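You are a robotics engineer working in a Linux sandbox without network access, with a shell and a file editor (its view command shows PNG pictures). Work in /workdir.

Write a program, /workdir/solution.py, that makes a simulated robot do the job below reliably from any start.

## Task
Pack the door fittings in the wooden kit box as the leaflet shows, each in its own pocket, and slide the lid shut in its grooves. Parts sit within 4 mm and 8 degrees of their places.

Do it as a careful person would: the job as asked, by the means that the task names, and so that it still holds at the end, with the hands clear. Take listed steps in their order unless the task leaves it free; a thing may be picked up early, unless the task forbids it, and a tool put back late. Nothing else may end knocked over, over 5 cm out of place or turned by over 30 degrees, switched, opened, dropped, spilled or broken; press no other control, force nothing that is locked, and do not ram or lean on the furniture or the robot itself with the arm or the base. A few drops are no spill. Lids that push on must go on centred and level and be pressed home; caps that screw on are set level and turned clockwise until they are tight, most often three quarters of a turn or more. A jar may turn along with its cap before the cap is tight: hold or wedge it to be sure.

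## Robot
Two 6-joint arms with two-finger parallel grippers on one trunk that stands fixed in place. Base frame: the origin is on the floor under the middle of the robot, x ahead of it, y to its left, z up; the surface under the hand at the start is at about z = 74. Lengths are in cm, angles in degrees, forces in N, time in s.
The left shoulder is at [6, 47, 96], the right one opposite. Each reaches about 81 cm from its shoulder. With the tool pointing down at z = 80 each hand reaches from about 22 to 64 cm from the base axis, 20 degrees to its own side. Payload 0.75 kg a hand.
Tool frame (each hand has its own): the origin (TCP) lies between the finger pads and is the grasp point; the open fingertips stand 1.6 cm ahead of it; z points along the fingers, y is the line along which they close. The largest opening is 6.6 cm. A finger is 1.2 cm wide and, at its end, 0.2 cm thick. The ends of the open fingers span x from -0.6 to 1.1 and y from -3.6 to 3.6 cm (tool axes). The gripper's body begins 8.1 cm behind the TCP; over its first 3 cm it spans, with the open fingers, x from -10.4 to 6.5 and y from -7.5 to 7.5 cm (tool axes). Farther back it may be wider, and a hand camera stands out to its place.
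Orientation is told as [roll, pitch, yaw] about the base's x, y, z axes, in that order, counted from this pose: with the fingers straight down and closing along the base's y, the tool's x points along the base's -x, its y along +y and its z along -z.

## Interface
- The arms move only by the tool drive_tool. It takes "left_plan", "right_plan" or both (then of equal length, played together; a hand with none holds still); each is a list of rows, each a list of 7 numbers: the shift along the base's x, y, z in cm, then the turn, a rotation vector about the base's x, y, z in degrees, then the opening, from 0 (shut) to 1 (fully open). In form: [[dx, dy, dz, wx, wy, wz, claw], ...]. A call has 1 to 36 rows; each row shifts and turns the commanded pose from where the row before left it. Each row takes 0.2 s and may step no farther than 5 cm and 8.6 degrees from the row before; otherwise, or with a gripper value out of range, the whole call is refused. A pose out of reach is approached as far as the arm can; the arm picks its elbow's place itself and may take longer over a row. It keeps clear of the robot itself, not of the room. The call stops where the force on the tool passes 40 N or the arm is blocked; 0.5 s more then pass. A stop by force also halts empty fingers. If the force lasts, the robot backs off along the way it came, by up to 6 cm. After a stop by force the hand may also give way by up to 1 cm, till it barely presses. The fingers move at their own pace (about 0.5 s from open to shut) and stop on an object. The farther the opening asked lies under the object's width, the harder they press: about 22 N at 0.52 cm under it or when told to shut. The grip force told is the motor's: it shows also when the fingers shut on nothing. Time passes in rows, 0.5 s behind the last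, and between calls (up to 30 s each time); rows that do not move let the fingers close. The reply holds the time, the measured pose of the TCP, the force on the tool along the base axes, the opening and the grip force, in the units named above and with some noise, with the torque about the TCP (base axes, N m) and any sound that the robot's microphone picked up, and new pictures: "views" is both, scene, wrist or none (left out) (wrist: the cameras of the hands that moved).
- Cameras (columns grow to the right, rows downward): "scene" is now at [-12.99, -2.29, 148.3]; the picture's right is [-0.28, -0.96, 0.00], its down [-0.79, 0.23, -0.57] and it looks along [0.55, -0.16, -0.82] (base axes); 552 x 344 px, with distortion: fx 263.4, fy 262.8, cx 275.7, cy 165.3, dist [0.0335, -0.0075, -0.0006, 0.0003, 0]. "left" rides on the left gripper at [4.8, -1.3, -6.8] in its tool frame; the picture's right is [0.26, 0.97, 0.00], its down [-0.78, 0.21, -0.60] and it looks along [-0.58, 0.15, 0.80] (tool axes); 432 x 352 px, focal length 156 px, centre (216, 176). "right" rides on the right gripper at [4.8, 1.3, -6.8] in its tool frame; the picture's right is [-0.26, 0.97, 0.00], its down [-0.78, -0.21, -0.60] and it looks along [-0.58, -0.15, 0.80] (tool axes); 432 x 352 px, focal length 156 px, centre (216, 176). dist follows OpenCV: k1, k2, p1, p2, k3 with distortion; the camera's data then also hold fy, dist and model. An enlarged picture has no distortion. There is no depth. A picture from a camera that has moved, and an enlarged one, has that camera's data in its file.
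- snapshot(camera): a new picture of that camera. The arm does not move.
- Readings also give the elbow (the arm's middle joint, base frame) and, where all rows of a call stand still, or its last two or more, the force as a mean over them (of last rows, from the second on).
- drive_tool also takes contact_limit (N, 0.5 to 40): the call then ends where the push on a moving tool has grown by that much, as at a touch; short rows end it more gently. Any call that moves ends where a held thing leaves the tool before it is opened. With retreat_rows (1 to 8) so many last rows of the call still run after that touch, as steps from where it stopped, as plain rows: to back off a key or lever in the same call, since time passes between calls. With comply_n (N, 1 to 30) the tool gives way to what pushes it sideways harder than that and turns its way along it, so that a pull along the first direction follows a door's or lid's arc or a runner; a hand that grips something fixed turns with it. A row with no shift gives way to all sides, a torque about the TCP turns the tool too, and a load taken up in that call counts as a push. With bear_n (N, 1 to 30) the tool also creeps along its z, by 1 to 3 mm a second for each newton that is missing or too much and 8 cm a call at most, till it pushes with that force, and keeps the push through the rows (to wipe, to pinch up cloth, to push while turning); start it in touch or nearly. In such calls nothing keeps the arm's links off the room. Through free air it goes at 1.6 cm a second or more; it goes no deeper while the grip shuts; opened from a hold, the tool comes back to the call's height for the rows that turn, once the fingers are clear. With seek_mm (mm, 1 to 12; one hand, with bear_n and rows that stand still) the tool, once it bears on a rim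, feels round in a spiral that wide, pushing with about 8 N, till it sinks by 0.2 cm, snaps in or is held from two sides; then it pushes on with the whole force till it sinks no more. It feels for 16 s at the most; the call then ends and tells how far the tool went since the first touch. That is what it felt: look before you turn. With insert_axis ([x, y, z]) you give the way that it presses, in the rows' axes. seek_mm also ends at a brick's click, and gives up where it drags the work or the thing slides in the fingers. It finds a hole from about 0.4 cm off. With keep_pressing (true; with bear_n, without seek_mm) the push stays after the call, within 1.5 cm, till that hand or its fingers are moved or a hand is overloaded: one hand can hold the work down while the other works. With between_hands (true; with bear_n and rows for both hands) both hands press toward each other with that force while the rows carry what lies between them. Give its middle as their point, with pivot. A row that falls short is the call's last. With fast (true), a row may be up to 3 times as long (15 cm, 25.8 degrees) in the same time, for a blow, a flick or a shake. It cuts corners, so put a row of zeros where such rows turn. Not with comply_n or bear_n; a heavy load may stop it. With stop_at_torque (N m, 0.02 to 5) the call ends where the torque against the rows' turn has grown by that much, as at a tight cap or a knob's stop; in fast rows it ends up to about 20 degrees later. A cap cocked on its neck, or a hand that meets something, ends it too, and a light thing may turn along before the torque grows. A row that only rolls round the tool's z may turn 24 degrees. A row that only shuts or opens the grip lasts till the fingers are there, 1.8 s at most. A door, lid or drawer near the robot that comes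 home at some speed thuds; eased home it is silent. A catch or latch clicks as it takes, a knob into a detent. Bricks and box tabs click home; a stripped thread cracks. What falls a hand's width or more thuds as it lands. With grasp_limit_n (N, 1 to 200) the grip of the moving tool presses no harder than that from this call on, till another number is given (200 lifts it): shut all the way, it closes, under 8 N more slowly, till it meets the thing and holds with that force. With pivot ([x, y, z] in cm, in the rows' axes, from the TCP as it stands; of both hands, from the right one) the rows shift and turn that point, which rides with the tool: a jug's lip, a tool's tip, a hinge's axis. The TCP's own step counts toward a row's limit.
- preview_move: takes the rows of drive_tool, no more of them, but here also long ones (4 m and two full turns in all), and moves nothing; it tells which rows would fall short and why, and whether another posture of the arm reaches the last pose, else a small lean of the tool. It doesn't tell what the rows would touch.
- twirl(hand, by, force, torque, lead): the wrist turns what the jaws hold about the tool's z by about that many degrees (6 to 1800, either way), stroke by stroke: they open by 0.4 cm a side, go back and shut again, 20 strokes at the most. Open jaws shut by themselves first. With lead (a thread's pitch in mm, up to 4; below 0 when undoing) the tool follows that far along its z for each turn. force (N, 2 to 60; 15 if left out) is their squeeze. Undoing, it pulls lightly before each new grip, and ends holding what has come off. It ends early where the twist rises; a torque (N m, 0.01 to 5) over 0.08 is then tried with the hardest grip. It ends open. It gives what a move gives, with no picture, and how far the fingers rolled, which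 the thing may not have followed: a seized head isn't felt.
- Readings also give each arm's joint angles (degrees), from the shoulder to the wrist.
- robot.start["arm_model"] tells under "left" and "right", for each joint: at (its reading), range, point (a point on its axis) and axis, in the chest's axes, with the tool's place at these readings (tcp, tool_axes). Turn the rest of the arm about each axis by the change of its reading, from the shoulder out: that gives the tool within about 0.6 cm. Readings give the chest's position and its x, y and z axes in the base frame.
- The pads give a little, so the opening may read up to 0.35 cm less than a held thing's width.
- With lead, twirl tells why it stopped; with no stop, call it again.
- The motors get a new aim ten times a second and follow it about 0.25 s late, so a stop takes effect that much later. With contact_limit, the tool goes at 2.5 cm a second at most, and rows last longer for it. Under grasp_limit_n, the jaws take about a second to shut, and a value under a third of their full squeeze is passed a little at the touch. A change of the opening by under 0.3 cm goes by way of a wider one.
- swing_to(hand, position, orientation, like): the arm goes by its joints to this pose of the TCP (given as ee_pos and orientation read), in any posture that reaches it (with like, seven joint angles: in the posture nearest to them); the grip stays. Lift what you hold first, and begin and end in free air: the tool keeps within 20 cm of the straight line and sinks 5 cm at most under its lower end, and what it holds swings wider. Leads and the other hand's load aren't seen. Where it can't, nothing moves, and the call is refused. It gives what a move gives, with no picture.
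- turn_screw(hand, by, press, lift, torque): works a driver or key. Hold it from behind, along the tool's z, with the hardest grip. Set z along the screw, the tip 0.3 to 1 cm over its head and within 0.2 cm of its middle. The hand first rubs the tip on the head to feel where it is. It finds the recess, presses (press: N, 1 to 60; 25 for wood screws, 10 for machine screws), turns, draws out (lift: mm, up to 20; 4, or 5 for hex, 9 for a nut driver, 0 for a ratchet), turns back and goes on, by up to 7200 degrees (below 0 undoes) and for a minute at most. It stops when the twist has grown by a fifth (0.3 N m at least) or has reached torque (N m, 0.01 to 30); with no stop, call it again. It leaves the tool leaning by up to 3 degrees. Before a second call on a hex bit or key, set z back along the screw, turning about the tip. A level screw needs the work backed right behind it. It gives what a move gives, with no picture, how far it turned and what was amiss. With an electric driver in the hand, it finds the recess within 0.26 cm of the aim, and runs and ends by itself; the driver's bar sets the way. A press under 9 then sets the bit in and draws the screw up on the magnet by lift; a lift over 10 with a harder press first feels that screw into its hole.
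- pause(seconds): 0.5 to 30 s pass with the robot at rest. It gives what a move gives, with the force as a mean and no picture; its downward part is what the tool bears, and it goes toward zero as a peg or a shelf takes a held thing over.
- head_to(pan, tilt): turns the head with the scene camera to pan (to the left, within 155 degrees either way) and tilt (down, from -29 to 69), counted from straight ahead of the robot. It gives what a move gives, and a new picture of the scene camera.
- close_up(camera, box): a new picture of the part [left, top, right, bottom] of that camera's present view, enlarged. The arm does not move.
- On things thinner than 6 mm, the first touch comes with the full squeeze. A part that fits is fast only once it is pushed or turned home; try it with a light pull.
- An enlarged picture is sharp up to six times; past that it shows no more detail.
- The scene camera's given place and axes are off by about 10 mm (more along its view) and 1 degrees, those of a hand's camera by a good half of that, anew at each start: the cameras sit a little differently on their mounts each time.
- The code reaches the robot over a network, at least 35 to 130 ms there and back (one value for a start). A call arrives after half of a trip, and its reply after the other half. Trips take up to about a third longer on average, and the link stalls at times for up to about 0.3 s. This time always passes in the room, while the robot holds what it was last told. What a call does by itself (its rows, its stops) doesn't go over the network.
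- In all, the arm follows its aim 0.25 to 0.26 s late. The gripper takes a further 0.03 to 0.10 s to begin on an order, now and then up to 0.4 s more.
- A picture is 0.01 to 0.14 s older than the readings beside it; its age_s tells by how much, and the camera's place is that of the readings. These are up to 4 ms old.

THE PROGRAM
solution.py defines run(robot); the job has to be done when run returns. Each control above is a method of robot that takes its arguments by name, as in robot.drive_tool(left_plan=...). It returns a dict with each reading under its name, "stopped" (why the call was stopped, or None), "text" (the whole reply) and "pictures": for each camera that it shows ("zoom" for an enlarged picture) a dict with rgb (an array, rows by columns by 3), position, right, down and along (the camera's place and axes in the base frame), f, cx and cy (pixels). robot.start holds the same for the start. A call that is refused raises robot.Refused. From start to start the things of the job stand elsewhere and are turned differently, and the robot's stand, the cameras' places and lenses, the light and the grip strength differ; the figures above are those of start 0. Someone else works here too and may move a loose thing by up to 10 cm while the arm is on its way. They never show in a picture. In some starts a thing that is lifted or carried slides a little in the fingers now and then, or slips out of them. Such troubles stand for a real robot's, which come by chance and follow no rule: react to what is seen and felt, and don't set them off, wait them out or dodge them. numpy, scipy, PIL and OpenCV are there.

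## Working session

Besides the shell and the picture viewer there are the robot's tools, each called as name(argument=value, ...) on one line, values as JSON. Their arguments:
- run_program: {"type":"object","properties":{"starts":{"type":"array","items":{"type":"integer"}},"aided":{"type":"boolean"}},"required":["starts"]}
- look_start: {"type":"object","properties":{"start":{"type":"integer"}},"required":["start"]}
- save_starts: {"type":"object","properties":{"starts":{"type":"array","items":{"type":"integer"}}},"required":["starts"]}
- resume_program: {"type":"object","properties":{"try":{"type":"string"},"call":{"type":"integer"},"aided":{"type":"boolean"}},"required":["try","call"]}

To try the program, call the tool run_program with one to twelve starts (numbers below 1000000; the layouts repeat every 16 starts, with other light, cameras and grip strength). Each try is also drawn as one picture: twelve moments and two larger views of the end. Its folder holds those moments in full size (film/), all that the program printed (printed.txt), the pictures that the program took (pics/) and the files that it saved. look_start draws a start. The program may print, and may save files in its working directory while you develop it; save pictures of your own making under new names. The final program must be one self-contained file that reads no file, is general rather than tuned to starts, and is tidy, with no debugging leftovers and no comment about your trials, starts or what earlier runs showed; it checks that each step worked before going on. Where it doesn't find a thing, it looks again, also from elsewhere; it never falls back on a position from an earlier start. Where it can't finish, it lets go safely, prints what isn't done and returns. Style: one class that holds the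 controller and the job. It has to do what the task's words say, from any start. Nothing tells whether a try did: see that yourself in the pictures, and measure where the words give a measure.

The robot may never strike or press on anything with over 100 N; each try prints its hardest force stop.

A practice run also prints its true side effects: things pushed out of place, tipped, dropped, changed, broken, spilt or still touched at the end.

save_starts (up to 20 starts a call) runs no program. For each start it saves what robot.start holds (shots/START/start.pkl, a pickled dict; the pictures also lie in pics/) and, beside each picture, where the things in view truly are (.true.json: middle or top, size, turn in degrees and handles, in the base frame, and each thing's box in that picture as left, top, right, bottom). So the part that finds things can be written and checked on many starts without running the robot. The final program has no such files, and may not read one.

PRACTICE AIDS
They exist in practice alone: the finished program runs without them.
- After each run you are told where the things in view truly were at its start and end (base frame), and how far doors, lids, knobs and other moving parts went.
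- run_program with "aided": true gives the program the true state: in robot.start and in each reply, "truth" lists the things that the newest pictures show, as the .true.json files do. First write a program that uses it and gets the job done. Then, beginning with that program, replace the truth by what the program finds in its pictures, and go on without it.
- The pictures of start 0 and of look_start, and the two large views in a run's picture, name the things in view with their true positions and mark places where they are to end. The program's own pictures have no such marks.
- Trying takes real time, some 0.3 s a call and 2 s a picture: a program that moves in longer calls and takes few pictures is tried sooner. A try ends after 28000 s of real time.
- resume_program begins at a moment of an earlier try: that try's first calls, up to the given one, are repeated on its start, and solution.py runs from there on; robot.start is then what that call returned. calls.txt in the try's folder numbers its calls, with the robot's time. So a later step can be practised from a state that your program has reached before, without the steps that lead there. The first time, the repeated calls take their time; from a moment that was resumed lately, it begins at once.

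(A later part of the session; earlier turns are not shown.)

```bash
cd /workdir; for s in 131 132 133 135; do echo == $s; awk '/TOPPLE floor/{f=1} f{print} /inspect floor guide seated True/{if(f)exit}' runs/041_start$s/out.txt | grep -v -E "settle|search (box|lid)|recover|sits|CK|fit.*(box|lid|disc|stop|pot|rest)" | sed -E 's/(lid|box|spacer|disc|stop|pot):[0-9.]+ //g' | cut -c1-150; done
```

```text
== 131
[177 444] TOPPLE floor guide [ 50.76 -41.4   98.7 ]
[178 446] TROUBLE toppled on purpose in ['persist', 'pack', 'pack', 'insert']
[181 455]   search floor guide lacking 1
[187 466] stock lacking [('floor guide', 1)]
[190 502]   search floor guide lacking 0
[190 502] TROUBLE there is no way to grip the floor guide in ['persist', 'pack', 'pack', 'take']
[194 511]     fit 194_719_guide 0.67 24 [ 0.29 -0.28  0.02  0.01  0.01  0.34]
[194 511] TROUBLE the floor guide is not where it was in ['g', 'free_up', 'examine', 'sight']
[197 517]   search floor guide lacking 1
[204 530] stock lacking [('floor guide', 1)]
[214 607]   search floor guide lacking 1
[214 607] TROUBLE no further floor guide is to be found in ['persist', 'pack', 'pack', 'next_part']
[222 620] stock lacking [('floor guide', 1)]
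[232 698]   search floor guide lacking 1
[232 698] TROUBLE no further floor guide is to be found in ['persist', 'pack', 'pack', 'next_part']
[240 711] stock lacking [('floor guide', 1)]
[245 762]   search floor guide lacking 0
[245 762] TROUBLE there is no way to grip the floor guide in ['persist', 'pack', 'pack', 'take']
[249 771]     fit 249_1905_guide 0.00 0 [ 0.15  0.56  0.2   0.04 -0.   -1.66]
[249 771] TROUBLE the floor guide is not where it was in ['g', 'free_up', 'examine', 'sight']
[252 775]   search floor guide lacking 1
[259 787] stock lacking [('floor guide', 1)]
[262 825]   search floor guide lacking 0
[262 825] TROUBLE there is no way to grip the floor guide in ['persist', 'pack', 'pack', 'take']
[266 833]     fit 266_2152_guide 0.00 0 [0. 0. 0. 0. 0. 0.]
[266 833] TROUBLE the floor guide is not where it was in ['g', 'free_up', 'examine', 'sight']
[269 839]   search floor guide lacking 1
[276 851] stock lacking [('floor guide', 1)]
[280 883]   grip anti-jump disc at [ 44.05 -36.3   74.91] right cost 0.4 tilt 0 final True op 5.1->3.29 held-plan [ 0.04  0.   -0.08  0.    0.34  0.  
[286 899]   sink disc False 1 hover [ 0.04 -0.17] end [ 0.15  0.16  0.76 -0.01 -0.12 -0.04] rim 0.78 lift 0.0 [] Fz 4.4 tilt 0
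[290 904]   sink disc True 2 hover [0.04 0.16] end [-0.02 -0.08  0.03 -0.24  0.14 -0.01] rim 0.78 lift 0.0 [0.6] Fz 4.0 tilt 0
[296 910]   inspect anti-jump disc seated True TRUE [ 0.08 -0.04 -0.03] yaw -177 tilt 0
[300 919]   grip anti-jump disc at [ 55.15 -24.2   74.91] right cost 0.4 tilt 0 final True op 5.1->3.27 held-plan [0.19 0.   0.06 0.   0.14 0.  ]
[307 930]   sink disc True 3 hover [ 0.01 -0.27] end [ 0.09  0.14 -0.07 -0.09 -0.04 -0.31] rim 0.78 lift 0.0 [0.68, 0.46] Fz 7.2 tilt 0
[313 935]   inspect anti-jump disc seated True TRUE [-0.02  0.12 -0.03] yaw 124 tilt 0
[317 945]   grip track stop at [ 39.47 -22.8   75.8 ] right cost 0.9 tilt 0 final True op 4.1->2.35 held-plan [-0.04  0.    0.1   0.   -0.16  0.  ]
[319 952] TOPPLE track stop [ 48.53 -31.73  79.72]
[320 953] TROUBLE toppled on purpose in ['persist', 'pack', 'pack', 'insert']
[323 963]   search track stop lacking 0
[329 972] stock guide:0.5 lacking []
[331 1001]     fit 331_2574_guide 0.86 51 [ 0.19 -0.06  0.07  0.05  0.1   0.28]
[334 1006]   grip track stop at [ 49.86 -31.59  75.8 ] right cost 0.5 tilt 0 final True op 4.1->2.35 held-plan [0.04 0.   0.07 0.   0.16 0.  ]
[339 1016]   sink stop False 1 hover [-0.07 -0.18] end [ 0.08  0.16  1.28  0.23 -0.29  0.2 ] rim 1.35 lift 0.0 [] Fz 3.0 tilt 1
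[342 1020]   sink stop False 1 hover [-0.03 -0.03] end [ 0.17  0.11  1.3  -0.11 -0.28  0.26] rim 1.35 lift 0.0 [] Fz 6.3 tilt 1
[345 1025]   sink stop False 1 hover [ 0.06 -0.01] end [ 0.1   0.18  1.3  -0.01  0.05  0.04] rim 1.35 lift 0.0 [] Fz 0.7 tilt 0
[350 1031]   sink stop True 3 hover [0.05 0.05] end [-0.08 -0.06 -0.11 -0.06  0.02  0.14] rim 1.35 lift 0.0 [1.14, 0.57] Fz 4.5 tilt 0
[356 1036]   inspect track stop seated True TRUE [-0.   -0.06 -0.05] yaw 0 tilt 0
[360 1047]   grip track stop at [ 34.09 -19.7   75.8 ] right cost 0.9 tilt 0 final True op 4.1->2.35 held-plan [-0.07  0.    0.07  0.    0.26  0.  ]
[368 1059]   sink stop True 4 hover [-0.14 -0.07] end [ 0.17  0.21 -0.12  0.07  0.02 -0.22] rim 1.35 lift 0.0 [1.22, 0.86, 0.45] Fz 6.5 tilt 1
[374 1065]   inspect track stop seated True TRUE [-0.01  0.22 -0.05] yaw -180 tilt 0
[375 1068]     fit 375_2605_guide 0.90 81 [-0.09  0.02  0.11  0.08  0.13 -0.14]
[378 1073]   grip wax pot at [ 46.98 -23.93  76.3 ] right cost 1.3 tilt 0 final True op 3.8->1.92 held-plan [ 0.07  0.   -0.    0.    0.1   0.  ]
[380 1080] TOPPLE wax pot [ 49.68 -35.9   97.81]
[381 1082] TROUBLE toppled on purpose in ['persist', 'pack', 'pack', 'insert']
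[384 1088]   search wax pot lacking 0
[390 1095] stock guide:0.5 lacking []
[394 1113]   grip wax pot at [ 51.89 -40.07  75.55] right cost 16.7 tilt 30 final False op 4.2->2.94 held-plan [ 0.02  0.    0.07  0.   -0.04  0.  ]
[399 1126]   set_down [ 50.38 -39.62  76.3 ] 0
[403 1135]   grip wax pot at [ 50.62 -39.69  76.3 ] right cost 1.5 tilt 0 final True op 3.8->1.92 held-plan [ 0.03  0.   -0.1   0.   -0.14  0.  ]
[408 1145]   sink pot False 1 hover [-0.25 -0.14] end [ 0.27  0.16  1.31  0.15 -0.32  0.  ] rim 1.35 lift 0.0 [] Fz 10.5 tilt 0
[414 1152]   sink pot True 4 hover [-0.12  0.04] end [ 0.14 -0.   -0.06  0.11 -0.29 -0.06] rim 1.35 lift 0.0 [1.24, 0.92, 0.28] Fz 5.9 tilt 0
[420 1158]   inspect wax pot seated True TRUE [ 0.02  0.23 -0.05] yaw -147 tilt 0
[424 1173]     fit 424_2639_spacer 1.00 68 [-0.16  0.07 -0.06 -0.04  0.38  0.  ]
[426 1177]   grip wall spacer at [39.96 21.86 75.91] left cost 3.5 tilt 20 final True op 4.3->2.48 held-plan [0.08 0.   0.04 0.   0.1  0.  ]
[428 1183] TOPPLE wall spacer [37.14 22.1  85.48]
[429 1184] TROUBLE toppled on purpose in ['persist', 'pack', 'pack', 'insert']
[432 1191]   search wall spacer lacking 0
[438 1199] stock guide:0.5 lacking []
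[440 1208]     fit 440_2679_spacer 0.93 62 [-0.05 -0.01 -0.11 -0.02  0.29  0.  ]
[442 1212]   grip wall spacer at [41.96 24.74 75.91] left cost 3.5 tilt 20 final True op 4.3->2.48 held-plan [-0.11  0.    0.04  0.    0.17  0.  ]
[444 1218]     fit 444_2681_spacer 0.89 47 [ 0.03  0.04  0.02  0.02 -0.13  0.  ]
[446 1222]     fit 446_2683_spacer 0.60 33 [-0.    0.    0.02 -0.06  0.04 -0.02]
[446 1222]     fit 446_2684_spacer 0.69 41 [ 0.03  0.05  0.04  1.41 -1.14 -0.37]
[447 1225]   sink spacer False 1 hover [-0.03  0.29] end [-0.01 -0.12  1.4  -0.14 -0.12  0.12] rim 1.36 lift 0.0 [] Fz 6.0 tilt 178
[449 1227]     fit 449_2686_spacer 0.74 40 [-0.04 -0.03 -0.01 -1.07  1.17 -0.  ]
[449 1227]     fit 449_2687_spacer 0.73 40 [-0.04 -0.04 -0.01 -1.17  1.32 -0.37]
[450 1230]   sink spacer False 1 hover [-0.26  0.01] end [ 0.27 -0.08  1.42 -0.48 -0.71  0.1 ] rim 1.36 lift 0.0 [] Fz 5.0 tilt 179
[452 1232]     fit 452_2689_spacer 0.71 39 [ 0.01  0.01 -0.    0.32 -0.37  0.01]
[452 1232]     fit 452_2690_spacer 0.75 42 [ 0.02  0.02  0.    0.54 -0.75  0.07]
[453 1234]   sink spacer False 1 hover [ 0.06 -0.16] end [ 0.12  0.03  1.3   0.01 -0.16 -0.02] rim 1.36 lift 0.0 [] Fz 8.3 tilt 179
[455 1237]     fit 455_2692_spacer 0.78 40 [ 0.    0.    0.    0.09 -0.08 -0.01]
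[455 1237]     fit 455_2693_spacer 0.80 45 [-0.    0.01 -0.    0.28  0.09 -0.73]
[458 1241]   sink spacer True 3 hover [0.14 0.04] end [-0.04 -0.03  0.05 -0.14  0.35 -0.33] rim 1.36 lift 0.0 [0.91, 0.35] Fz 7.4 tilt 179
[460 1242]     fit 460_2695_spacer 0.78 35 [-0.   -0.   -0.   -0.04  0.03 -0.  ]
[460 1242]     fit 460_2696_spacer 0.80 40 [ 0.   -0.   -0.   -0.03 -0.04 -0.38]
[464 1246]     fit 464_2698_spacer 0.91 48 [-0.04 -0.03 -0.03  0.36 -0.41  0.  ]
[464 1246]   inspect wall spacer seated True TRUE [ 0.1  -0.07 -0.05] yaw -180 tilt 180
[466 1250]     fit 466_2699_spacer 0.85 114 [-0.16 -0.12 -0.07  0.06  0.14  0.  ]
[468 1255]   grip wall spacer at [30.74 28.31 75.91] left cost 0.5 tilt 0 final True op 4.3->2.48 held-plan [-0.04  0.    0.07  0.   -0.28  0.  ]
[470 1259]     fit 470_2701_spacer 0.92 84 [-0.05 -0.    0.03 -0.02  0.14  0.02]
[472 1262]     fit 472_2703_spacer 0.65 59 [ 0.    0.    0.01  0.01  0.06 -0.01]
[472 1262]     fit 472_2704_spacer 0.78 72 [-0.09 -0.03 -0.07 -0.49  1.25 -0.57]
[474 1266]   sink spacer False 2 hover [-0.14 -0.05] end [ 0.16  0.05  1.19 -0.37 -0.23  0.2 ] rim 1.36 lift 0.0 [0.04] Fz 9.9 tilt 1
[476 1268]     fit 476_2706_spacer 0.62 60 [ 0.01  0.    0.01  0.01  0.   -0.01]
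[476 1268]     fit 476_2707_spacer 0.61 67 [ 0.2   0.04  0.19 -0.24 -2.2   0.56]
[478 1272]   sink spacer False 2 hover [0.01 0.18] end [ 0.21 -0.24  1.23 -0.55 -0.49 -0.1 ] rim 1.36 lift 0.0 [0.01] Fz 6.3 tilt 1
[480 1274]     fit 480_2709_spacer 0.77 74 [ 0.02  0.    0.01  0.1  -0.07  0.  ]
[480 1274]     fit 480_2710_spacer 0.83 79 [ 0.08  0.04  0.07  0.72 -0.64  0.27]
[483 1278]   sink spacer True 3 hover [ 0.05 -0.12] end [-0.07 -0.   -0.1  -0.25 -0.1  -0.03] rim 1.36 lift 0.0 [1.15, 0.51] Fz 3.5 tilt 1
[485 1279]     fit 485_2712_spacer 0.91 58 [ 0.02  0.01  0.02  0.04 -0.15  0.02]
[489 1284]     fit 489_2714_spacer 0.88 75 [ 0.03  0.07 -0.1  -0.45  0.01  0.  ]
[489 1284]   inspect wall spacer seated True TRUE [-0.1   0.06 -0.05] yaw 93 tilt 0
[491 1289]     fit 491_2715_spacer 0.92 122 [-0.14 -0.19  0.01 -0.08  0.28  0.  ]
[493 1293]   grip wall spacer at [28.56 20.08 75.91] left cost 0.6 tilt 0 final True op 4.3->2.54 held-plan [-0.04  0.   -0.01  0.   -0.33  0.  ]
[495 1298]     fit 495_2717_spacer 0.91 79 [ 0.06  0.01  0.03 -0.11 -0.11  0.02]
[497 1301]     fit 497_2719_spacer 0.57 46 [ 0.02 -0.    0.02 -0.05  0.09 -0.03]
[497 1301]     fit 497_2720_spacer 0.73 59 [ 0.01  0.02  0.01  0.64  0.35 -0.58]
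[500 1305]   sink spacer True 3 hover [-0.13 -0.05] end [ 0.07  0.08 -0.09 -0.2  -0.22 -0.07] rim 1.36 lift 0.0 [1.11, 0.61] Fz 3.9 tilt 1
[502 1306]     fit 502_2722_spacer 0.82 47 [ 0.01 -0.01  0.02 -0.01  0.03 -0.03]
[502 1306]     fit 502_2723_spacer 0.84 46 [ 0.05 -0.01  0.04 -0.25 -0.41 -0.33]
[506 1311]     fit 506_2725_spacer 0.83 72 [ 0.07  0.03 -0.09 -0.37  0.26 -0.  ]
[506 1311]   inspect wall spacer seated True TRUE [-0.1   0.1  -0.05] yaw -124 tilt 0
[509 1325]     fit 509_2726_spacer 0.92 60 [-0.2   0.23 -0.26 -0.01  0.29  0.  ]
[511 1329]   grip wall spacer at [63.08 25.35 75.91] left cost 2.5 tilt 19 final True op 4.3->2.54 held-plan [0.09 0.   0.   0.   0.52 0.  ]
[514 1342]     fit 514_2728_spacer 0.91 42 [0.03 0.   0.08 0.   0.02 0.02]
[516 1346]     fit 516_2730_spacer 0.80 44 [ 0.    0.01  0.03 -0.06  0.04 -0.01]
[516 1346]     fit 516_2731_spacer 0.82 45 [ 0.    0.01  0.03 -0.1   0.06 -0.46]
[518 1349]   sink spacer False 2 hover [-0.03  0.12] end [ 0.09 -0.15  1.25 -0.01 -0.04  0.18] rim 1.36 lift 0.0 [0.01] Fz 7.9 tilt 0
[520 1351]     fit 520_2733_spacer 0.87 48 [ 0.01  0.    0.01  0.   -0.24 -0.03]
[525 1356]   sink spacer True 5 hover [ 0.1  -0.06] end [ 0.09 -0.11  0.17 -0.32  0.04  0.06] rim 1.36 lift 0.0 [1.07, 0.81, 0.23, 0.01] Fz 11.1 tilt 
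[527 1357]     fit 527_2735_spacer 0.98 47 [ 0.    0.   -0.   -0.    0.   -0.01]
[531 1362]     fit 531_2737_spacer 0.96 53 [ 0.02 -0.04 -0.06  0.19 -0.41  0.  ]
[531 1362]   inspect wall spacer seated True TRUE [ 0.01  0.04 -0.05] yaw 25 tilt 0
[533 1368]     fit 533_2740_spacer 0.83 83 [ 0.04  0.04  0.03 -0.07  0.05 -0.  ]
[533 1368]     fit 533_2741_screw 1.00 91 [-0.02 -0.03 -0.01  0.   -0.01  0.21]
[533 1368]     fit 533_2742_screw 0.87 78 [-0.04  0.09 -0.01 -0.    0.05  0.15]
[533 1368]     fit 533_2743_spacer 0.83 93 [ 0.03  0.06  0.03 -0.16 -0.   -0.01]
[533 1368]     fit 533_2744_spacer 0.83 94 [ 0.   -0.07  0.    0.11 -0.02  0.01]
[533 1368]     fit 533_2746_screw 1.00 114 [-0.02 -0.05 -0.02  0.01 -0.07  0.3 ]
[533 1368]     fit 533_2747_screw 1.00 104 [ 0.02 -0.07  0.01  0.03 -0.07 -0.03]
[533 1368]     fit 533_2751_spacer 0.90 100 [-0.02 -0.04 -0.03  0.05 -0.07  0.  ]
[533 1368]   check_packing empty 1 TRUE-OFF ['coach screw [-0.16 -0.03  0.  ] tilt 30', 'floor guide [18.11 13.06 -1.55] tilt 107', 'wall spacer [ 0.0
[535 1378]     fit 535_2752_guide 0.56 142 [ 0.05  0.17  0.    0.48  0.16 -0.12]
[537 1383]   grip floor guide at [ 43.16 -29.24  74.77] right cost 18.8 tilt 46 final False op 6.1->4.32 held-plan [-0.02  0.   -0.01  0.   -0.31  0. 
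[539 1388]     fit 539_2753_guide 0.77 153 [ 0.02 -0.02 -0.05 -1.72  0.04  0.05]
[539 1388]     fit 539_2754_guide 0.79 158 [ 0.03 -0.   -0.13 -2.53  0.64  0.3 ]
[542 1393]   set_down [ 46.38 -27.12  76.01] -90
[544 1399]     fit 544_2755_guide 0.83 172 [-0.13 -0.35  0.07  0.37 -0.22 -0.35]
[546 1403]   grip floor guide at [ 46.34 -27.41  75.7 ] right cost 1.3 tilt 0 final True op 2.2->0.54 held-plan [ 0.    0.    0.09  0.   -0.06  0.  ]
[548 1407]     fit 548_2757_guide 0.62 96 [0.03 0.02 0.   0.02 0.05 0.02]
[548 1407]     fit 548_2758_guide 0.38 75 [-0.55  0.03 -0.04  0.89 17.16 -2.84]
[550 1410]     fit 550_2760_guide 0.62 86 [ 0.    0.    0.01 -0.07  0.27 -0.06]
[550 1410]     fit 550_2761_guide 0.65 99 [ 0.04  0.01 -0.02 -0.35  1.93 -0.07]
[551 1412]   sink guide False 1 hover [ 0.   -0.01] end [ 0.11  0.06  1.38 -0.   -0.    0.09] rim 1.35 lift 0.0 [] Fz 10.0 tilt 1
[553 1414]     fit 553_2763_guide 0.58 67 [ 0.02  0.    0.01 -0.04 -0.41 -0.18]
[553 1414]     fit 553_2764_guide 0.57 72 [ 0.05  0.   -0.01 -0.13  1.03 -0.46]
[554 1417]   sink guide False 1 hover [0.   0.03] end [ 0.05  0.08  1.38  0.24 -0.25 -0.15] rim 1.35 lift 0.0 [] Fz 10.4 tilt 1
[556 1419]     fit 556_2766_guide 0.58 72 [-0.01  0.01 -0.01  0.26  0.16  0.07]
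[556 1419]     fit 556_2767_guide 0.62 96 [ 0.02  0.01 -0.01  0.36  1.84 -0.02]
[559 1423]   sink guide True 3 hover [ 0.08 -0.01] end [-0.1  -0.    0.11  0.16 -0.09 -0.12] rim 1.35 lift 0.0 [0.99, 0.62] Fz 4.1 tilt 0
[561 1424]     fit 561_2769_guide 0.72 98 [ 0.02 -0.   -0.01  0.01  0.17  0.05]
[561 1424]     fit 561_2770_guide 0.74 105 [ 0.04 -0.   -0.03  0.08  1.33 -0.01]
[565 1428]     fit 565_2772_guide 0.78 160 [-0.07 -0.11  0.03  2.02  1.33 -0.23]
[565 1428]   inspect floor guide seated True TRUE [ 0.09 -0.01 -0.05] yaw 0 tilt 0
== 132
[160 408] TOPPLE floor guide [ 50.73 -43.14  77.91]
[161 408] TROUBLE toppled on purpose in ['persist', 'pack', 'pack', 'insert']
[164 414]   search floor guide lacking 1
[170 424] stock lacking [('floor guide', 1)]
[173 458]   search floor guide lacking 0
[173 458] TROUBLE there is no way to grip the floor guide in ['persist', 'pack', 'pack', 'take']
[177 466]     fit 177_550_guide 0.51 44 [ 0.09 -0.27 -0.01  0.05 -0.02 -5.29]
[177 466] TROUBLE there is no way to touch the floor guide in ['g', 'drag', 'g', 'plan_drag']
[180 473]   search floor guide lacking 1
[187 485] stock lacking [('floor guide', 1)]
[191 520]   search floor guide lacking 0
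[193 524]     fit 193_802_guide 0.70 165 [ 0.05  0.04  0.11  0.05 -0.04  0.43]
[195 528]   grip floor guide at [ 50.8  -44.96  75.7 ] right cost 0.9 tilt 0 final True op 2.2->0.51 held-plan [-0.14  0.   -0.01  0.   -0.3   0.  ]
[197 533]     fit 197_804_guide 0.70 123 [ 0.04  0.    0.04  0.02  1.5  -0.44]
[197 533]     fit 197_805_guide 0.68 121 [ 0.04 -0.    0.07  0.25  2.57 -0.9 ]
[199 536]     fit 199_807_guide 0.77 139 [-0.    0.    0.   -0.05  0.12 -0.03]
[199 536]     fit 199_808_guide 0.78 141 [-0.    0.    0.   -0.06  0.14 -0.03]
[200 539]   sink guide False 1 hover [-0.01  0.12] end [ 0.01 -0.01  1.32  0.15 -0.3   0.36] rim 1.35 lift 0.0 [] Fz 9.6 tilt 1
[202 541]     fit 202_810_guide 0.76 92 [-0.03  0.01 -0.03  0.3   1.92 -0.02]
[202 541]     fit 202_811_guide 0.76 109 [-0.05  0.02  0.02  0.68  1.95  0.27]
[206 546]   sink guide True 4 hover [-0.04 -0.  ] end [ 0.   -0.04 -0.03 -0.11 -0.26  0.06] rim 1.35 lift 0.0 [1.18, 0.76, 0.2] Fz 6.3 tilt 2
[208 547]     fit 208_813_guide 0.75 100 [-0.02 -0.    0.02  0.07  0.35  0.24]
[208 547]     fit 208_814_guide 0.75 100 [-0.03  0.    0.05  0.13  0.24  0.48]
[212 552]     fit 212_816_guide 0.66 117 [-0.06 -0.03  0.01 -0.18 -0.06  0.72]
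[212 552]     fit 212_817_guide 0.69 135 [-0.04 -0.02  0.04 -0.14  1.48  0.61]
[212 552]   inspect floor guide seated True TRUE [-0.01 -0.01 -0.05] yaw 1 tilt 0
== 133
[207 496] TOPPLE floor guide [ 50.13 -38.74  77.47]
[208 498] TROUBLE toppled on purpose in ['persist', 'pack', 'pack', 'insert']
[211 508]   search floor guide lacking 0
[217 520] stock guide:16.7[ 41.52 -22.84  75.37] lacking []
[217 520] TROUBLE there is no way to grip the floor guide in ['persist', 'pack', 'pack', 'take']
[221 534]     fit 221_469_guide 0.24 23 [-0.13  1.64  0.06 -1.19  0.   -0.15]
[221 534]     fit 221_470_guide 0.06 3 [ -0.37   1.1    0.01 -14.59  -4.68   3.55]
[221 534] TROUBLE the floor guide is not where it was in ['g', 'free_up', 'examine', 'sight']
[224 538]   search floor guide lacking 0
[230 547] stock guide:0.2 lacking []
[232 558]     fit 232_515_guide 0.77 201 [-0.11  0.12  0.13 -0.16 -0.08 -0.38]
[234 563]   grip floor guide at [ 49.22 -37.39  75.7 ] right cost 1.2 tilt 0 final True op 2.2->0.51 held-plan [-0.04  0.   -0.11  0.    0.06  0.  ]
[236 569]     fit 236_517_guide 0.76 149 [-0.04 -0.02  0.04 -0.01  0.15 -0.11]
[236 569]     fit 236_518_guide 0.77 149 [-0.06 -0.02  0.04  0.02 -1.8  -0.28]
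[238 572]     fit 238_520_guide 0.79 151 [ 0.01  0.    0.01  0.03  0.22 -0.18]
[238 572]     fit 238_521_guide 0.81 171 [ 0.02 -0.    0.06  0.17  0.29 -0.17]
[242 577]   sink guide True 4 hover [-0.23 -0.14] end [ 0.21  0.18  0.    0.16 -0.13  0.14] rim 1.35 lift 0.0 [1.11, 0.91, 0.34] Fz 7.8 tilt 1
[244 578]     fit 244_523_guide 0.82 136 [-0.01 -0.01  0.03 -0.07 -0.79 -0.05]
[244 578]     fit 244_524_guide 0.81 136 [-0.02 -0.    0.05 -0.5  -2.89 -0.18]
[248 583]     fit 248_526_guide 0.84 193 [ 0.07  0.11  0.03 -1.49 -1.05  0.02]
[248 583]   inspect floor guide seated True TRUE [-0.11 -0.01 -0.05] yaw -180 tilt 0
== 135
[141 384] TOPPLE floor guide [ 42.41 -19.66  77.58]
[142 385] TROUBLE toppled on purpose in ['persist', 'pack', 'pack', 'insert']
[145 394]   search floor guide lacking 0
[151 403] stock guide:22.4[ 63.41 -18.68  74.77] lacking []
[154 422]     fit 154_373_guide 0.09 6 [ 0.35 -0.97 -0.04  0.01  0.02 -0.95]
[154 422] TROUBLE the floor guide is not where it was in ['pack', 'take', 'examine', 'sight']
[157 431]   search floor guide lacking 1
[164 444] stock guide:0.2 lacking []
[167 481]     fit 167_630_guide 0.70 128 [-0.01  0.01  0.09  1.03  1.42  0.14]
[169 486]   grip floor guide at [ 40.86 -18.77  75.7 ] right cost 1.2 tilt 1 final True op 2.2->0.51 held-plan [-0.11  0.    0.08  0.   -0.02  0.  ]
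[171 491]     fit 171_632_guide 0.76 149 [ 0.1   0.    0.    0.27 -1.8  -0.27]
[171 491]     fit 171_633_guide 0.77 151 [ 0.11 -0.    0.03  0.42 -1.82 -0.41]
[173 495]     fit 173_635_guide 0.88 184 [ 0.01 -0.    0.04 -0.   -0.03 -0.17]
[174 497]   sink guide False 1 hover [-0.02  0.03] end [ 0.06  0.1   1.34  0.27 -0.21 -0.23] rim 1.35 lift 0.0 [] Fz 10.8 tilt 1
[176 500]     fit 176_637_guide 0.85 181 [ 0.01  0.    0.01  0.18 -0.22 -0.02]
[180 504]   sink guide True 4 hover [-0.01  0.02] end [ 0.15  0.24  0.03  0.08 -0.3  -0.14] rim 1.35 lift 0.0 [1.18, 0.84, 0.18] Fz 6.5 tilt 1
[182 505]     fit 182_639_guide 0.88 146 [ 0.   -0.03  0.01 -0.42 -0.09  0.18]
[186 510]     fit 186_641_guide 0.85 195 [ 0.06  0.09 -0.   -1.36 -1.14  0.21]
[186 510]   inspect floor guide seated True TRUE [ 0.    0.1  -0.05] yaw 1 tilt 0
```

```bash
cd /workdir && cat src/i_survey.py; sed -n 95,289p src/g_finding.py
```

```text
    def overview(self):
        """A sharp view of the work table, pieced together from enlarged pictures of the scene camera."""
        for arm in self.arms:
            self.park(arm)
        wide = self.panorama = View(self.robot.head_to(pan=-14, tilt=50)['pictures']['scene'])
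        pixels = np.clip(wide.project(block(22, 80, -54, 50, TABLE_Z, TABLE_Z + 4)), 0, wide.size)
        (left, top), (right, bottom) = pixels.min(0), pixels.max(0)
        focal, size = 3 * wide.focal[0], 3 * wide.size
        rgb = soft = wide.redrawn(focal, size)
        columns, rows = np.linspace(left, right, 3), np.linspace(top, bottom, 3)
        for x0, x1 in zip(columns, columns[1:]):
            for y0, y1 in zip(rows, rows[1:]):
                box = np.clip([x0 - 3, y0 - 3, x1 + 3, y1 + 3], 0, np.tile(wide.size, 2))
                reply = self.robot.close_up(camera='scene', box=[int(edge) for edge in box])
                sharp = View(reply['pictures']['zoom'], wide.pose).redrawn(focal, size)
                shown = grown(sharp[..., 0] > 0, -3)
                sharp *= blurred(soft, shown, 30) / (blurred(sharp, shown, 30) + 0.1)
                rgb = np.where(shown[..., None], sharp, rgb)
        return View({'rgb': rgb, 'f': focal, 'cx': size[0] / 2, 'cy': size[1] / 2}, wide.pose @ self.scene_error)

    def watch(self, points):
        """An enlarged view of some points from the scene camera."""
        pose = self.panorama.pose @ self.scene_error
        pixels = self.panorama.project(carry(self.panorama.pose @ inv(pose), points))
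        box = np.clip(np.r_[pixels.min(0) - 7, pixels.max(0) + 7], 0, np.tile(self.panorama.size, 2))
        reply = self.robot.close_up(camera='scene', box=[int(edge) for edge in box])
        return View(reply['pictures']['zoom'], pose)

    def surroundings(self, thing):
        """The shapes and poses of all that may hide a thing from the scene camera, or stand behind it."""
        scene = [(other.kind.shape, other.pose) for other in self.things
                 if other is not thing and norm(other.place - thing.place) < (12 if other.kind.small else 30)]
        return scene + self.left.shapes() + self.right.shapes() + [(PLATFORM, np.eye(4))]

    def measure(self, view, thing, sizes):
        """Corrects a large thing's pose from a view of the scene camera."""
        fit = Fit([view], thing.kind.shape, thing.pose, spread_about(frame(thing.place), thing.pose, sizes),
                  self.surroundings(thing))
        if fit.share < 0.45 or fit.found < (12 if fit.share > 0.8 else 40):
            raise Trouble(f'the {thing.kind.name} is not where it was')
        thing.pose = fit.pose

    def check_unmoved(self, thing):
        """Makes sure with the scene camera that a large thing still stands where it did."""
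        pose, corners = thing.pose, thing.corners
        self.measure(self.watch(corners), thing, (0.6, 0.6, 0.1, 0.2, 0.2, 2))
        moved, thing.pose = norm(thing.corners - corners).max(), pose
        if moved > 0.4:
            raise Trouble(f'the {thing.kind.name} has been moved')

    def align(self, view, things):
        """Learns how the scene camera truly sits, from things whose poses the hand cameras have measured."""
        fits = [Fit([view.around(thing.corners, 60)], thing.kind.shape, seen,
                    spread_about(view.pose, seen, (1, 1, 1.5, 1, 1, 1))) for thing, seen in things]
        floor = np.diag(np.repeat([0.05, 0.1], 3) ** 2)
        weights = [np.linalg.inv(np.linalg.cholesky(4 * np.linalg.inv(fit.information + np.eye(6)) + floor))
                   for fit in fits]

        def misses(error):
            change = view.pose @ inv(nudged(view.pose, error))
            return np.concatenate([error / 1.5] + [weight @ gap(change @ thing.pose, fit.pose)
                                                   for (thing, _), fit, weight in zip(things, fits, weights)])

        error = least_squares(misses, np.zeros(6), loss='soft_l1').x
        self.scene_error = inv(view.pose) @ nudged(view.pose, error)

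    def lacking(self, kind):
        wanted = sum(other is kind for other, _ in SEATS) if kind.small else 1
        return wanted - sum(thing.kind is kind for thing in self.things)

    def doubt(self, kind, place):
        """How unlikely a thing is at a place: beyond the yellow line, far back, or where it was sought in vain."""
        beyond = max(self.border - 6 - place[1], 0) + max(place[0] - 72, 0)
        in_vain = sum(other is kind and norm(spot - place) < 2.5 for other, spot in self.refuted)
        return (0.035 * beyond + 0.17 * in_vain) * kind.small

    def take_stock(self, top, kinds, any_way_up=False):
        """Checks the known things of some kinds against a view, and looks for those that are lacking."""
        def explain(thing):
            top.explain(thing.kind.shape, thing.pose, thing.kind is RACK or any_way_up and not thing.kind.small)

        for thing in self.things:
            if thing.kind.small <= kinds[0].small and (thing.kind not in kinds or thing.seat is not None):
                explain(thing)
        for group in [kinds] if kinds[0].small else zip(kinds):
            for thing in [thing for thing in self.things if thing.kind in group and thing.seat is None]:
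                if top.hides(thing) or top.confirms(thing):
                    explain(thing)
                else:
                    self.things.remove(thing)
            self.things += top.find([kind for kind in group for _ in range(self.lacking(kind))], self.doubt, any_way_up)
        if not self.lacking(BOX):
            self.move_box(self.box.pose)

    def move_box(self, pose):
        """Takes note of where the box stands. The parts in it go along with it."""
        self.box.pose = flat(*pose[:2, 3], TABLE_Z, yaw_of(pose))
        for thing in self.things:
            if thing.seat is not None:
                thing.pose = self.box.pose @ thing.seat

    def chart(self):
        """Maps what stands in the hands' way besides the known things."""
        for thing in self.things:
            self.whole.explain(thing.kind.shape, thing.pose)
        self.table = self.whole.with_values(self.whole.table)
        self.clutter = self.whole.with_values(self.whole.heights())
        self.clutter.values[(np.abs(self.clutter.spots()) < (PLATFORM_EDGE, 61.5)).all(-1)] = PLATFORM_TOP

    def survey(self, parts=True, any_way_up=False):
        """Takes stock of the whole table with the scene camera. Returns the view."""
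        view = self.overview()
        self.whole = TopView(view, (8, -125), (90, 58), 0.25)
        if self.whole.line.any():
            self.border = np.median(self.whole.points[self.whole.line][:, 1])
        self.take_stock(self.whole, LARGE)
        if parts:
            top = TopView(view, (18, -68), (84, 52), 0.15, self.whole.with_values(self.whole.table))
            self.take_stock(top, SMALL, any_way_up)
        self.chart()
        for kind in (BOX, LID):
            self.search(kind)
        return view

    def search(self, kind, places=None):
        """Looks down from the hands' cameras, at one place after another, till nothing of a kind is lacking."""
        everywhere = [(50, 38), (40, -6), (58, 20), (58, -30), (36, -42), (33, 22), (58, -4), (58, -50)]
        for place in places or sorted(everywhere, key=lambda place: (place[1] > 10) != (kind in (SCREW, SPACER))):
            if not self.lacking(kind):
                break
            arm = self.left if place[1] > 0 else self.right
            self.park(self.other(arm))
            middle = np.array(place[:2])
            way = unit(middle - arm.shoulder[:2])
            tool = frame((*(middle - 3 * way), 90 if kind.small else 104), tool_axes(heading(way)))
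            self.travel(arm, arm.drawn_in(tool), opening=6.6, look=True)
            half, cell = (18, 0.15) if kind.small else (40, 0.25)
            top = TopView(self.look(arm), middle - (half, half + 10), middle + half, cell, self.table)
            top.explain(fingers_shape(arm.opening), arm.pose, margin=60)
            self.take_stock(top, (kind,), True)
            self.chart()
        return (spots[..., 0] >= edge - self.cell) & (spots[..., 1] <= spots[mask][:, 1].max())

    def find_cards(self):
        """Where leaflets show: they are large and white."""
        white = grown((self.values == WHITE) & self.table, 0.3 / self.cell)
        labels, count = ndimage.label(patches(white, 55 / self.cell ** 2))
        return np.any([labels < 0] + [hull_of(labels == label + 1) for label in range(count)], axis=0)

    def likeness(self, shape, pose, margin):
        """The window of cells round a thing, where it would show in them, and in which colours."""
        corners = carry(pose, shape.corners) - self.origin
        shadow = self.origin + corners * (TABLE_Z - self.origin[2]) / np.minimum(corners[:, 2:], -1)
        rows, columns = self.cells(np.array([shadow.min(0) - margin, shadow.max(0) + margin]))
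        window = np.s_[rows[0]:rows[1] + 1, columns[0]:columns[1] + 1]
        rays = unit(self.points[window] - self.origin)
        depth, look = cast([(shape, pose)], self.origin, rays.reshape(-1, 3))
        light, warmth = np.nan_to_num(look).T.reshape(2, *rays.shape[:2])
        colours = colour_of(light + warmth / 2, light, light - warmth / 2)
        return window, np.isfinite(depth).reshape(light.shape), colours

    def explain(self, shape, pose, open_topped=False, margin=1.0):
        """Takes note of a known thing. Others may still show on top of an open one."""
        window, shown, colours = self.likeness(shape, pose, margin)
        explained = grown(shown, 0.35 / self.cell)
        self.covered[window] |= explained
        if open_topped:
            alike = [grown(shown & (colours == colour), 0.35 / self.cell) & (self.values[window] == colour)
                     for colour in np.unique(colours[shown])]
            explained &= np.any(alike + [~grown(shown, -0.2 / self.cell)], axis=0)
        self.unknown[window] |= explained
        self.scene.append((shape, pose))

    def evidence(self, kind):
        """For each colour that a thing may have, how far each cell speaks for it."""
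        def signs(sure, akin):
            return np.float32(np.select([self.unknown, sure, akin], [self.DOUBT, 1.0, 0.1], -0.6))

        seen = self.values
        pale = np.isin(seen, (GREY, WHITE, BLUE))
        if kind.shape.shiny:
            odd = signs(pale & (np.abs(self.light) > 0.1) & ~self.line, pale | self.line)
            return {GREY: odd, WHITE: odd}
        warm, dark = np.isin(seen, (WOOD, YELLOW, RED)), seen == DARK
        size = (1.4 if kind is SCREW else 3.0) / self.cell
        broad = grown(grown(grown((self.light < -0.5) & ~warm & ~self.covered & self.table, 1), -size), size + 1)
        return {GREY: signs(pale & ~self.bare, pale), WHITE: signs(seen == WHITE, pale & (self.light > 0.1)),
                DARK: signs(dark & ~broad, (self.light < np.where(seen == WOOD, -0.8, -0.4)) & ~broad),
                WOOD: signs(seen == WOOD, warm | dark),
                YELLOW: signs(seen == RED if kind is STOP else warm & ~self.bare, warm | dark)}

    def match(self, kind, pose, layers, reach):
        """Slides a thing's likeness about a pose. Returns how well it matches at best, and where."""
        window, shown, colours = self.likeness(kind.shape, pose, 0.8)
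        if shown.sum() < 10:
            return -1.0, pose
        pad = int(reach / self.cell)
        cells = np.ix_(*(np.clip(np.arange(part.start - pad, part.stop + pad), 0, size - 1)
                         for part, size in zip(window, self.values.shape)))

        def slid(layer, mask):
            return cv2.matchTemplate(np.float32(layer), np.float32(mask), cv2.TM_CCORR)

        ring = grown(shown, 0.7 / self.cell) & ~grown(shown, 0.3 / self.cell)
        scores = -0.7 * slid(layers[MAIN_COLOURS[kind]][cells] == 1, ring / max(ring.sum(), 1))
        for colour in layers.keys() & set(colours[shown]):
            scores += slid(layers[colour][cells], (shown & (colours == colour)) / shown.sum())
        best = np.unravel_index(scores.argmax(), scores.shape)
        return scores[best], shifted(pose, (*(self.cell * (np.array(best) - pad)), 0))

    def seeds(self, kind, layers):
        """The middles of the patches that have a small thing's main colour. A large one is sought all over."""
        if not kind.small:
            return [(x, y, TABLE_Z) for x, y in ((50, -25), (50, 20), (35, -72))[:3 if kind is LID else 2]]
        size = 0.4 * kind.radius / self.cell
        soft = cv2.GaussianBlur(np.float32(layers[MAIN_COLOURS[kind]] == 1), (0, 0), size)
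        peaks = (soft == ndimage.maximum_filter(soft, int(3 * size))) & (soft > (0.09 if kind is SCREW else 0.25))
        labels, count = ndimage.label(peaks)
        seeds = [self.points[part][0, 0] for part in ndimage.find_objects(labels, count)]
        return [seed for seed in seeds if seed[1] > self.low[1] + 10]

    def likely_poses(self, kind, seed, layers, rest):
        """The few poses near a seed in which a thing matches better than when it is turned a little."""
        place = self.origin + (seed - self.origin) * (1 - rest[2, 3] / (self.origin[2] - TABLE_Z))
        reach = 0.7 * kind.radius + 0.5 if kind.small else 25
        trials = [self.match(kind, flat(*place[:2], TABLE_Z, yaw) @ rest, layers, reach)
                  for yaw in kind.yaws(rest, 15)]
        scores = np.array([score for score, _ in trials])
        peaks = np.flatnonzero((scores == ndimage.maximum_filter(scores, 3, mode='wrap'))
                               & (scores > max(scores.max() - 0.2, 0.25)))
        return [max((self.match(kind, nudged(trials[peak][1], (0, 0, 0, 0, 0, turn)), layers, 0.2 * kind.radius)
                     for turn in (0, -7, -3.5, 3.5, 7)), key=lambda trial: trial[0])
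                for peak in peaks[np.argsort(-scores[peaks])][:4]]

    def ray(self, pose):
        """The way from a pose towards the camera that rises by a centimetre."""
        return (self.origin - pose[:3, 3]) / (self.origin[2] - pose[2, 3])

    def supported(self, kind, pose):
        """A pose found on the table, slid along the line of sight till it lies in view on the known things."""
        bases = [(base.shape, place) for shape, place in self.scene for base in LARGE
                 if kind.small and shape is base.shape]
        ray = self.ray(pose)
        for rise in (0, 0.6, 2.0):
            points = carry(shifted(pose, rise * ray), np.vstack([k * kind.shape.corners[::3] for k in (0.3, 0.7)]))
            tops = np.max([0 * points[:, 0]] + [piece.tops(place, points[:, :2]) for shape, place in bases
                                                for piece in shape.pieces], 0)
            hidden = cast(bases, self.origin, unit(points - self.origin))[0] < norm(points - self.origin)
            if np.percentile(tops, 75) < TABLE_Z + rise + 0.2 and hidden.mean() < 0.75:
                return shifted(pose, ray * (1.5 if kind is SCREW and rise == 2.0 else rise))
        return None

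    def fitted(self, kind, pose):
        """The pose corrected by the edges in the picture, and the share of these that was found.

        The box is sought before the camera's errors are known, so it may seem nearer, farther or tilted.
        """
        turn = 0.01 if len(kind.yaws(pose, 15)) == 1 else 5
        spread = np.diag((0.25, 0.25, 0.01, 0.01, 0.01, turn) if kind.small else (0.6, 0.6, 0.01, 0.01, 0.01, 2))
        near = [(shape, place) for shape, place in self.scene if norm(place[:3, 3] - pose[:3, 3]) < 26]
        view = self.view.around(carry(pose, kind.shape.corners))
        fit = Fit([view], kind.shape, pose, spread, near)
        if kind is BOX and fit.share < 0.7:
            spread = np.diag((0.6, 0.6, 0, 1.5, 1.5, 2))
            spread[:3, 2] = 1.5 * self.ray(pose)
            fit = Fit([view], kind.shape, pose, spread, near)
            fit.pose = flat(*(fit.pose[:3, 3] + (TABLE_Z - fit.pose[2, 3]) * self.ray(fit.pose)), yaw_of(fit.pose))
        return fit.pose, fit.share

    def propped(self, pose):
        """The lid as it may lie on top of other things and yet show near a pose on the table, with its edges' share."""
        view, ray, best = self.view.around(carry(pose, LID.shape.corners), 60), self.ray(pose), None
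        turns = [rot((*way, 0)) for tilt in (9, 22) for way in circle(0, 0, tilt, 8)]
        guesses = [shifted(pose, ray * rise) for rise in (0, 3, BOX_TOP)]
        for axes in pose[:3, :3] @ np.array(turns):
            guesses.append(frame(pose[:3, 3] - ray * (LID.shape.corners @ axes[2]).min(), axes))
        for again in (False, True, True):
            for guess in [best.pose] if again else guesses:
                spread = np.diag((1.2, 1.2, 0, 5, 5, 4))
                spread[:3, 2] = ray
                fit = Fit([view], LID.shape, guess, spread * (0.5 if again else 1), self.scene)
                if best is None or fit.share * fit.found > best.share * best.found:
                    best = fit
        return best.pose, best.share

    def hides(self, thing):
        window, shown, _ = self.likeness(thing.kind.shape, thing.pose, 0.2)
        return shown.sum() < 10 or self.unknown[window][shown].mean() > (0.45 if thing.kind.small else 0.8)

    def confirms(self, thing):
        """Whether a thing still lies where it was."""
        score, pose = self.match(thing.kind, thing.pose, self.evidence(thing.kind), 0.7)
        pose, share = self.fitted(thing.kind, pose)
        step = gap(pose, thing.pose)
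        return score + 0.6 * share > 0.75 and share > 0.4 and norm(step[:2]) < 0.8 and abs(step[5]) < 8

    def candidates(self, kind, seed, layers, any_way_up):
        """The merits and poses of the ways in which a thing may lie near a seed."""
        poses = [(score - 0.05 * (rest is not kind.rests[0]), self.supported(kind, pose))
                 for rest in kind.rests[:None if any_way_up else 1]
                 for score, pose in self.likely_poses(kind, np.array(seed), layers, rest)]
        fits = [(score, *self.fitted(kind, pose)) for score, pose in poses if pose is not None]
        if kind is LID and fits and fits[0][0] > 0.42 and fits[0][2] < 0.7:
            pose, share = self.propped(fits[0][1])
            fits += [(self.match(kind, pose, layers, 0.3)[0] - 0.25, pose, share)] * int(share > 0.55)
        return [(score + share, pose) for score, pose, share in fits if share > 0.4]

    def find(self, wanted, doubt, any_way_up=False):
        """Things of the kinds in a list, the clearest first. doubt tells how unlikely a kind is at a place."""
        wanted, found, trials = list(wanted), [], {}
        while wanted:
            offers = []
            for kind in dict.fromkeys(wanted):
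                layers = self.evidence(kind)
                for seed in map(tuple, self.seeds(kind, layers)):
                    if (kind, seed) not in trials:
                        trials[kind, seed] = self.candidates(kind, seed, layers, any_way_up)
                    offers += [(merit - doubt(kind, pose[:3, 3]), kind, pose) for merit, pose in trials[kind, seed]]
            merit, kind, pose = max(offers, key=lambda offer: offer[0], default=(0, None, None))
            if merit < 1.2:
                break
            wanted.remove(kind)
            found.append(Thing(kind, pose))
            self.explain(kind.shape, pose, kind is RACK)
            trials = {(other, seed): trial for (other, seed), trial in trials.items()
                      if norm(seed - pose[:3, 3]) > 1.5 * (kind.radius + other.radius)}
        return found

    def heights(self):
        """A guess at the heights of what has not been explained: low things, and leaflets at the back."""
        odd = self.table & ~grown(self.covered, 0.6 / self.cell)
        low = grown(grown(odd & ((self.values != GREY) & ~self.line | ~self.shown), -1), 1)
        labels = ndimage.label(grown(grown(low & self.shown | self.cards, 2.5 / self.cell), -2.5 / self.cell))[0]
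        tall = np.any([self.cards] + [hull_of(labels == label) for label in set(labels[-1]) - {0}], axis=0)
        tall &= self.points[..., 0] > 62
        return np.select([tall & odd | tall & (self.points[..., 0] > 76), low], [25, 4], 0) + TABLE_Z
```

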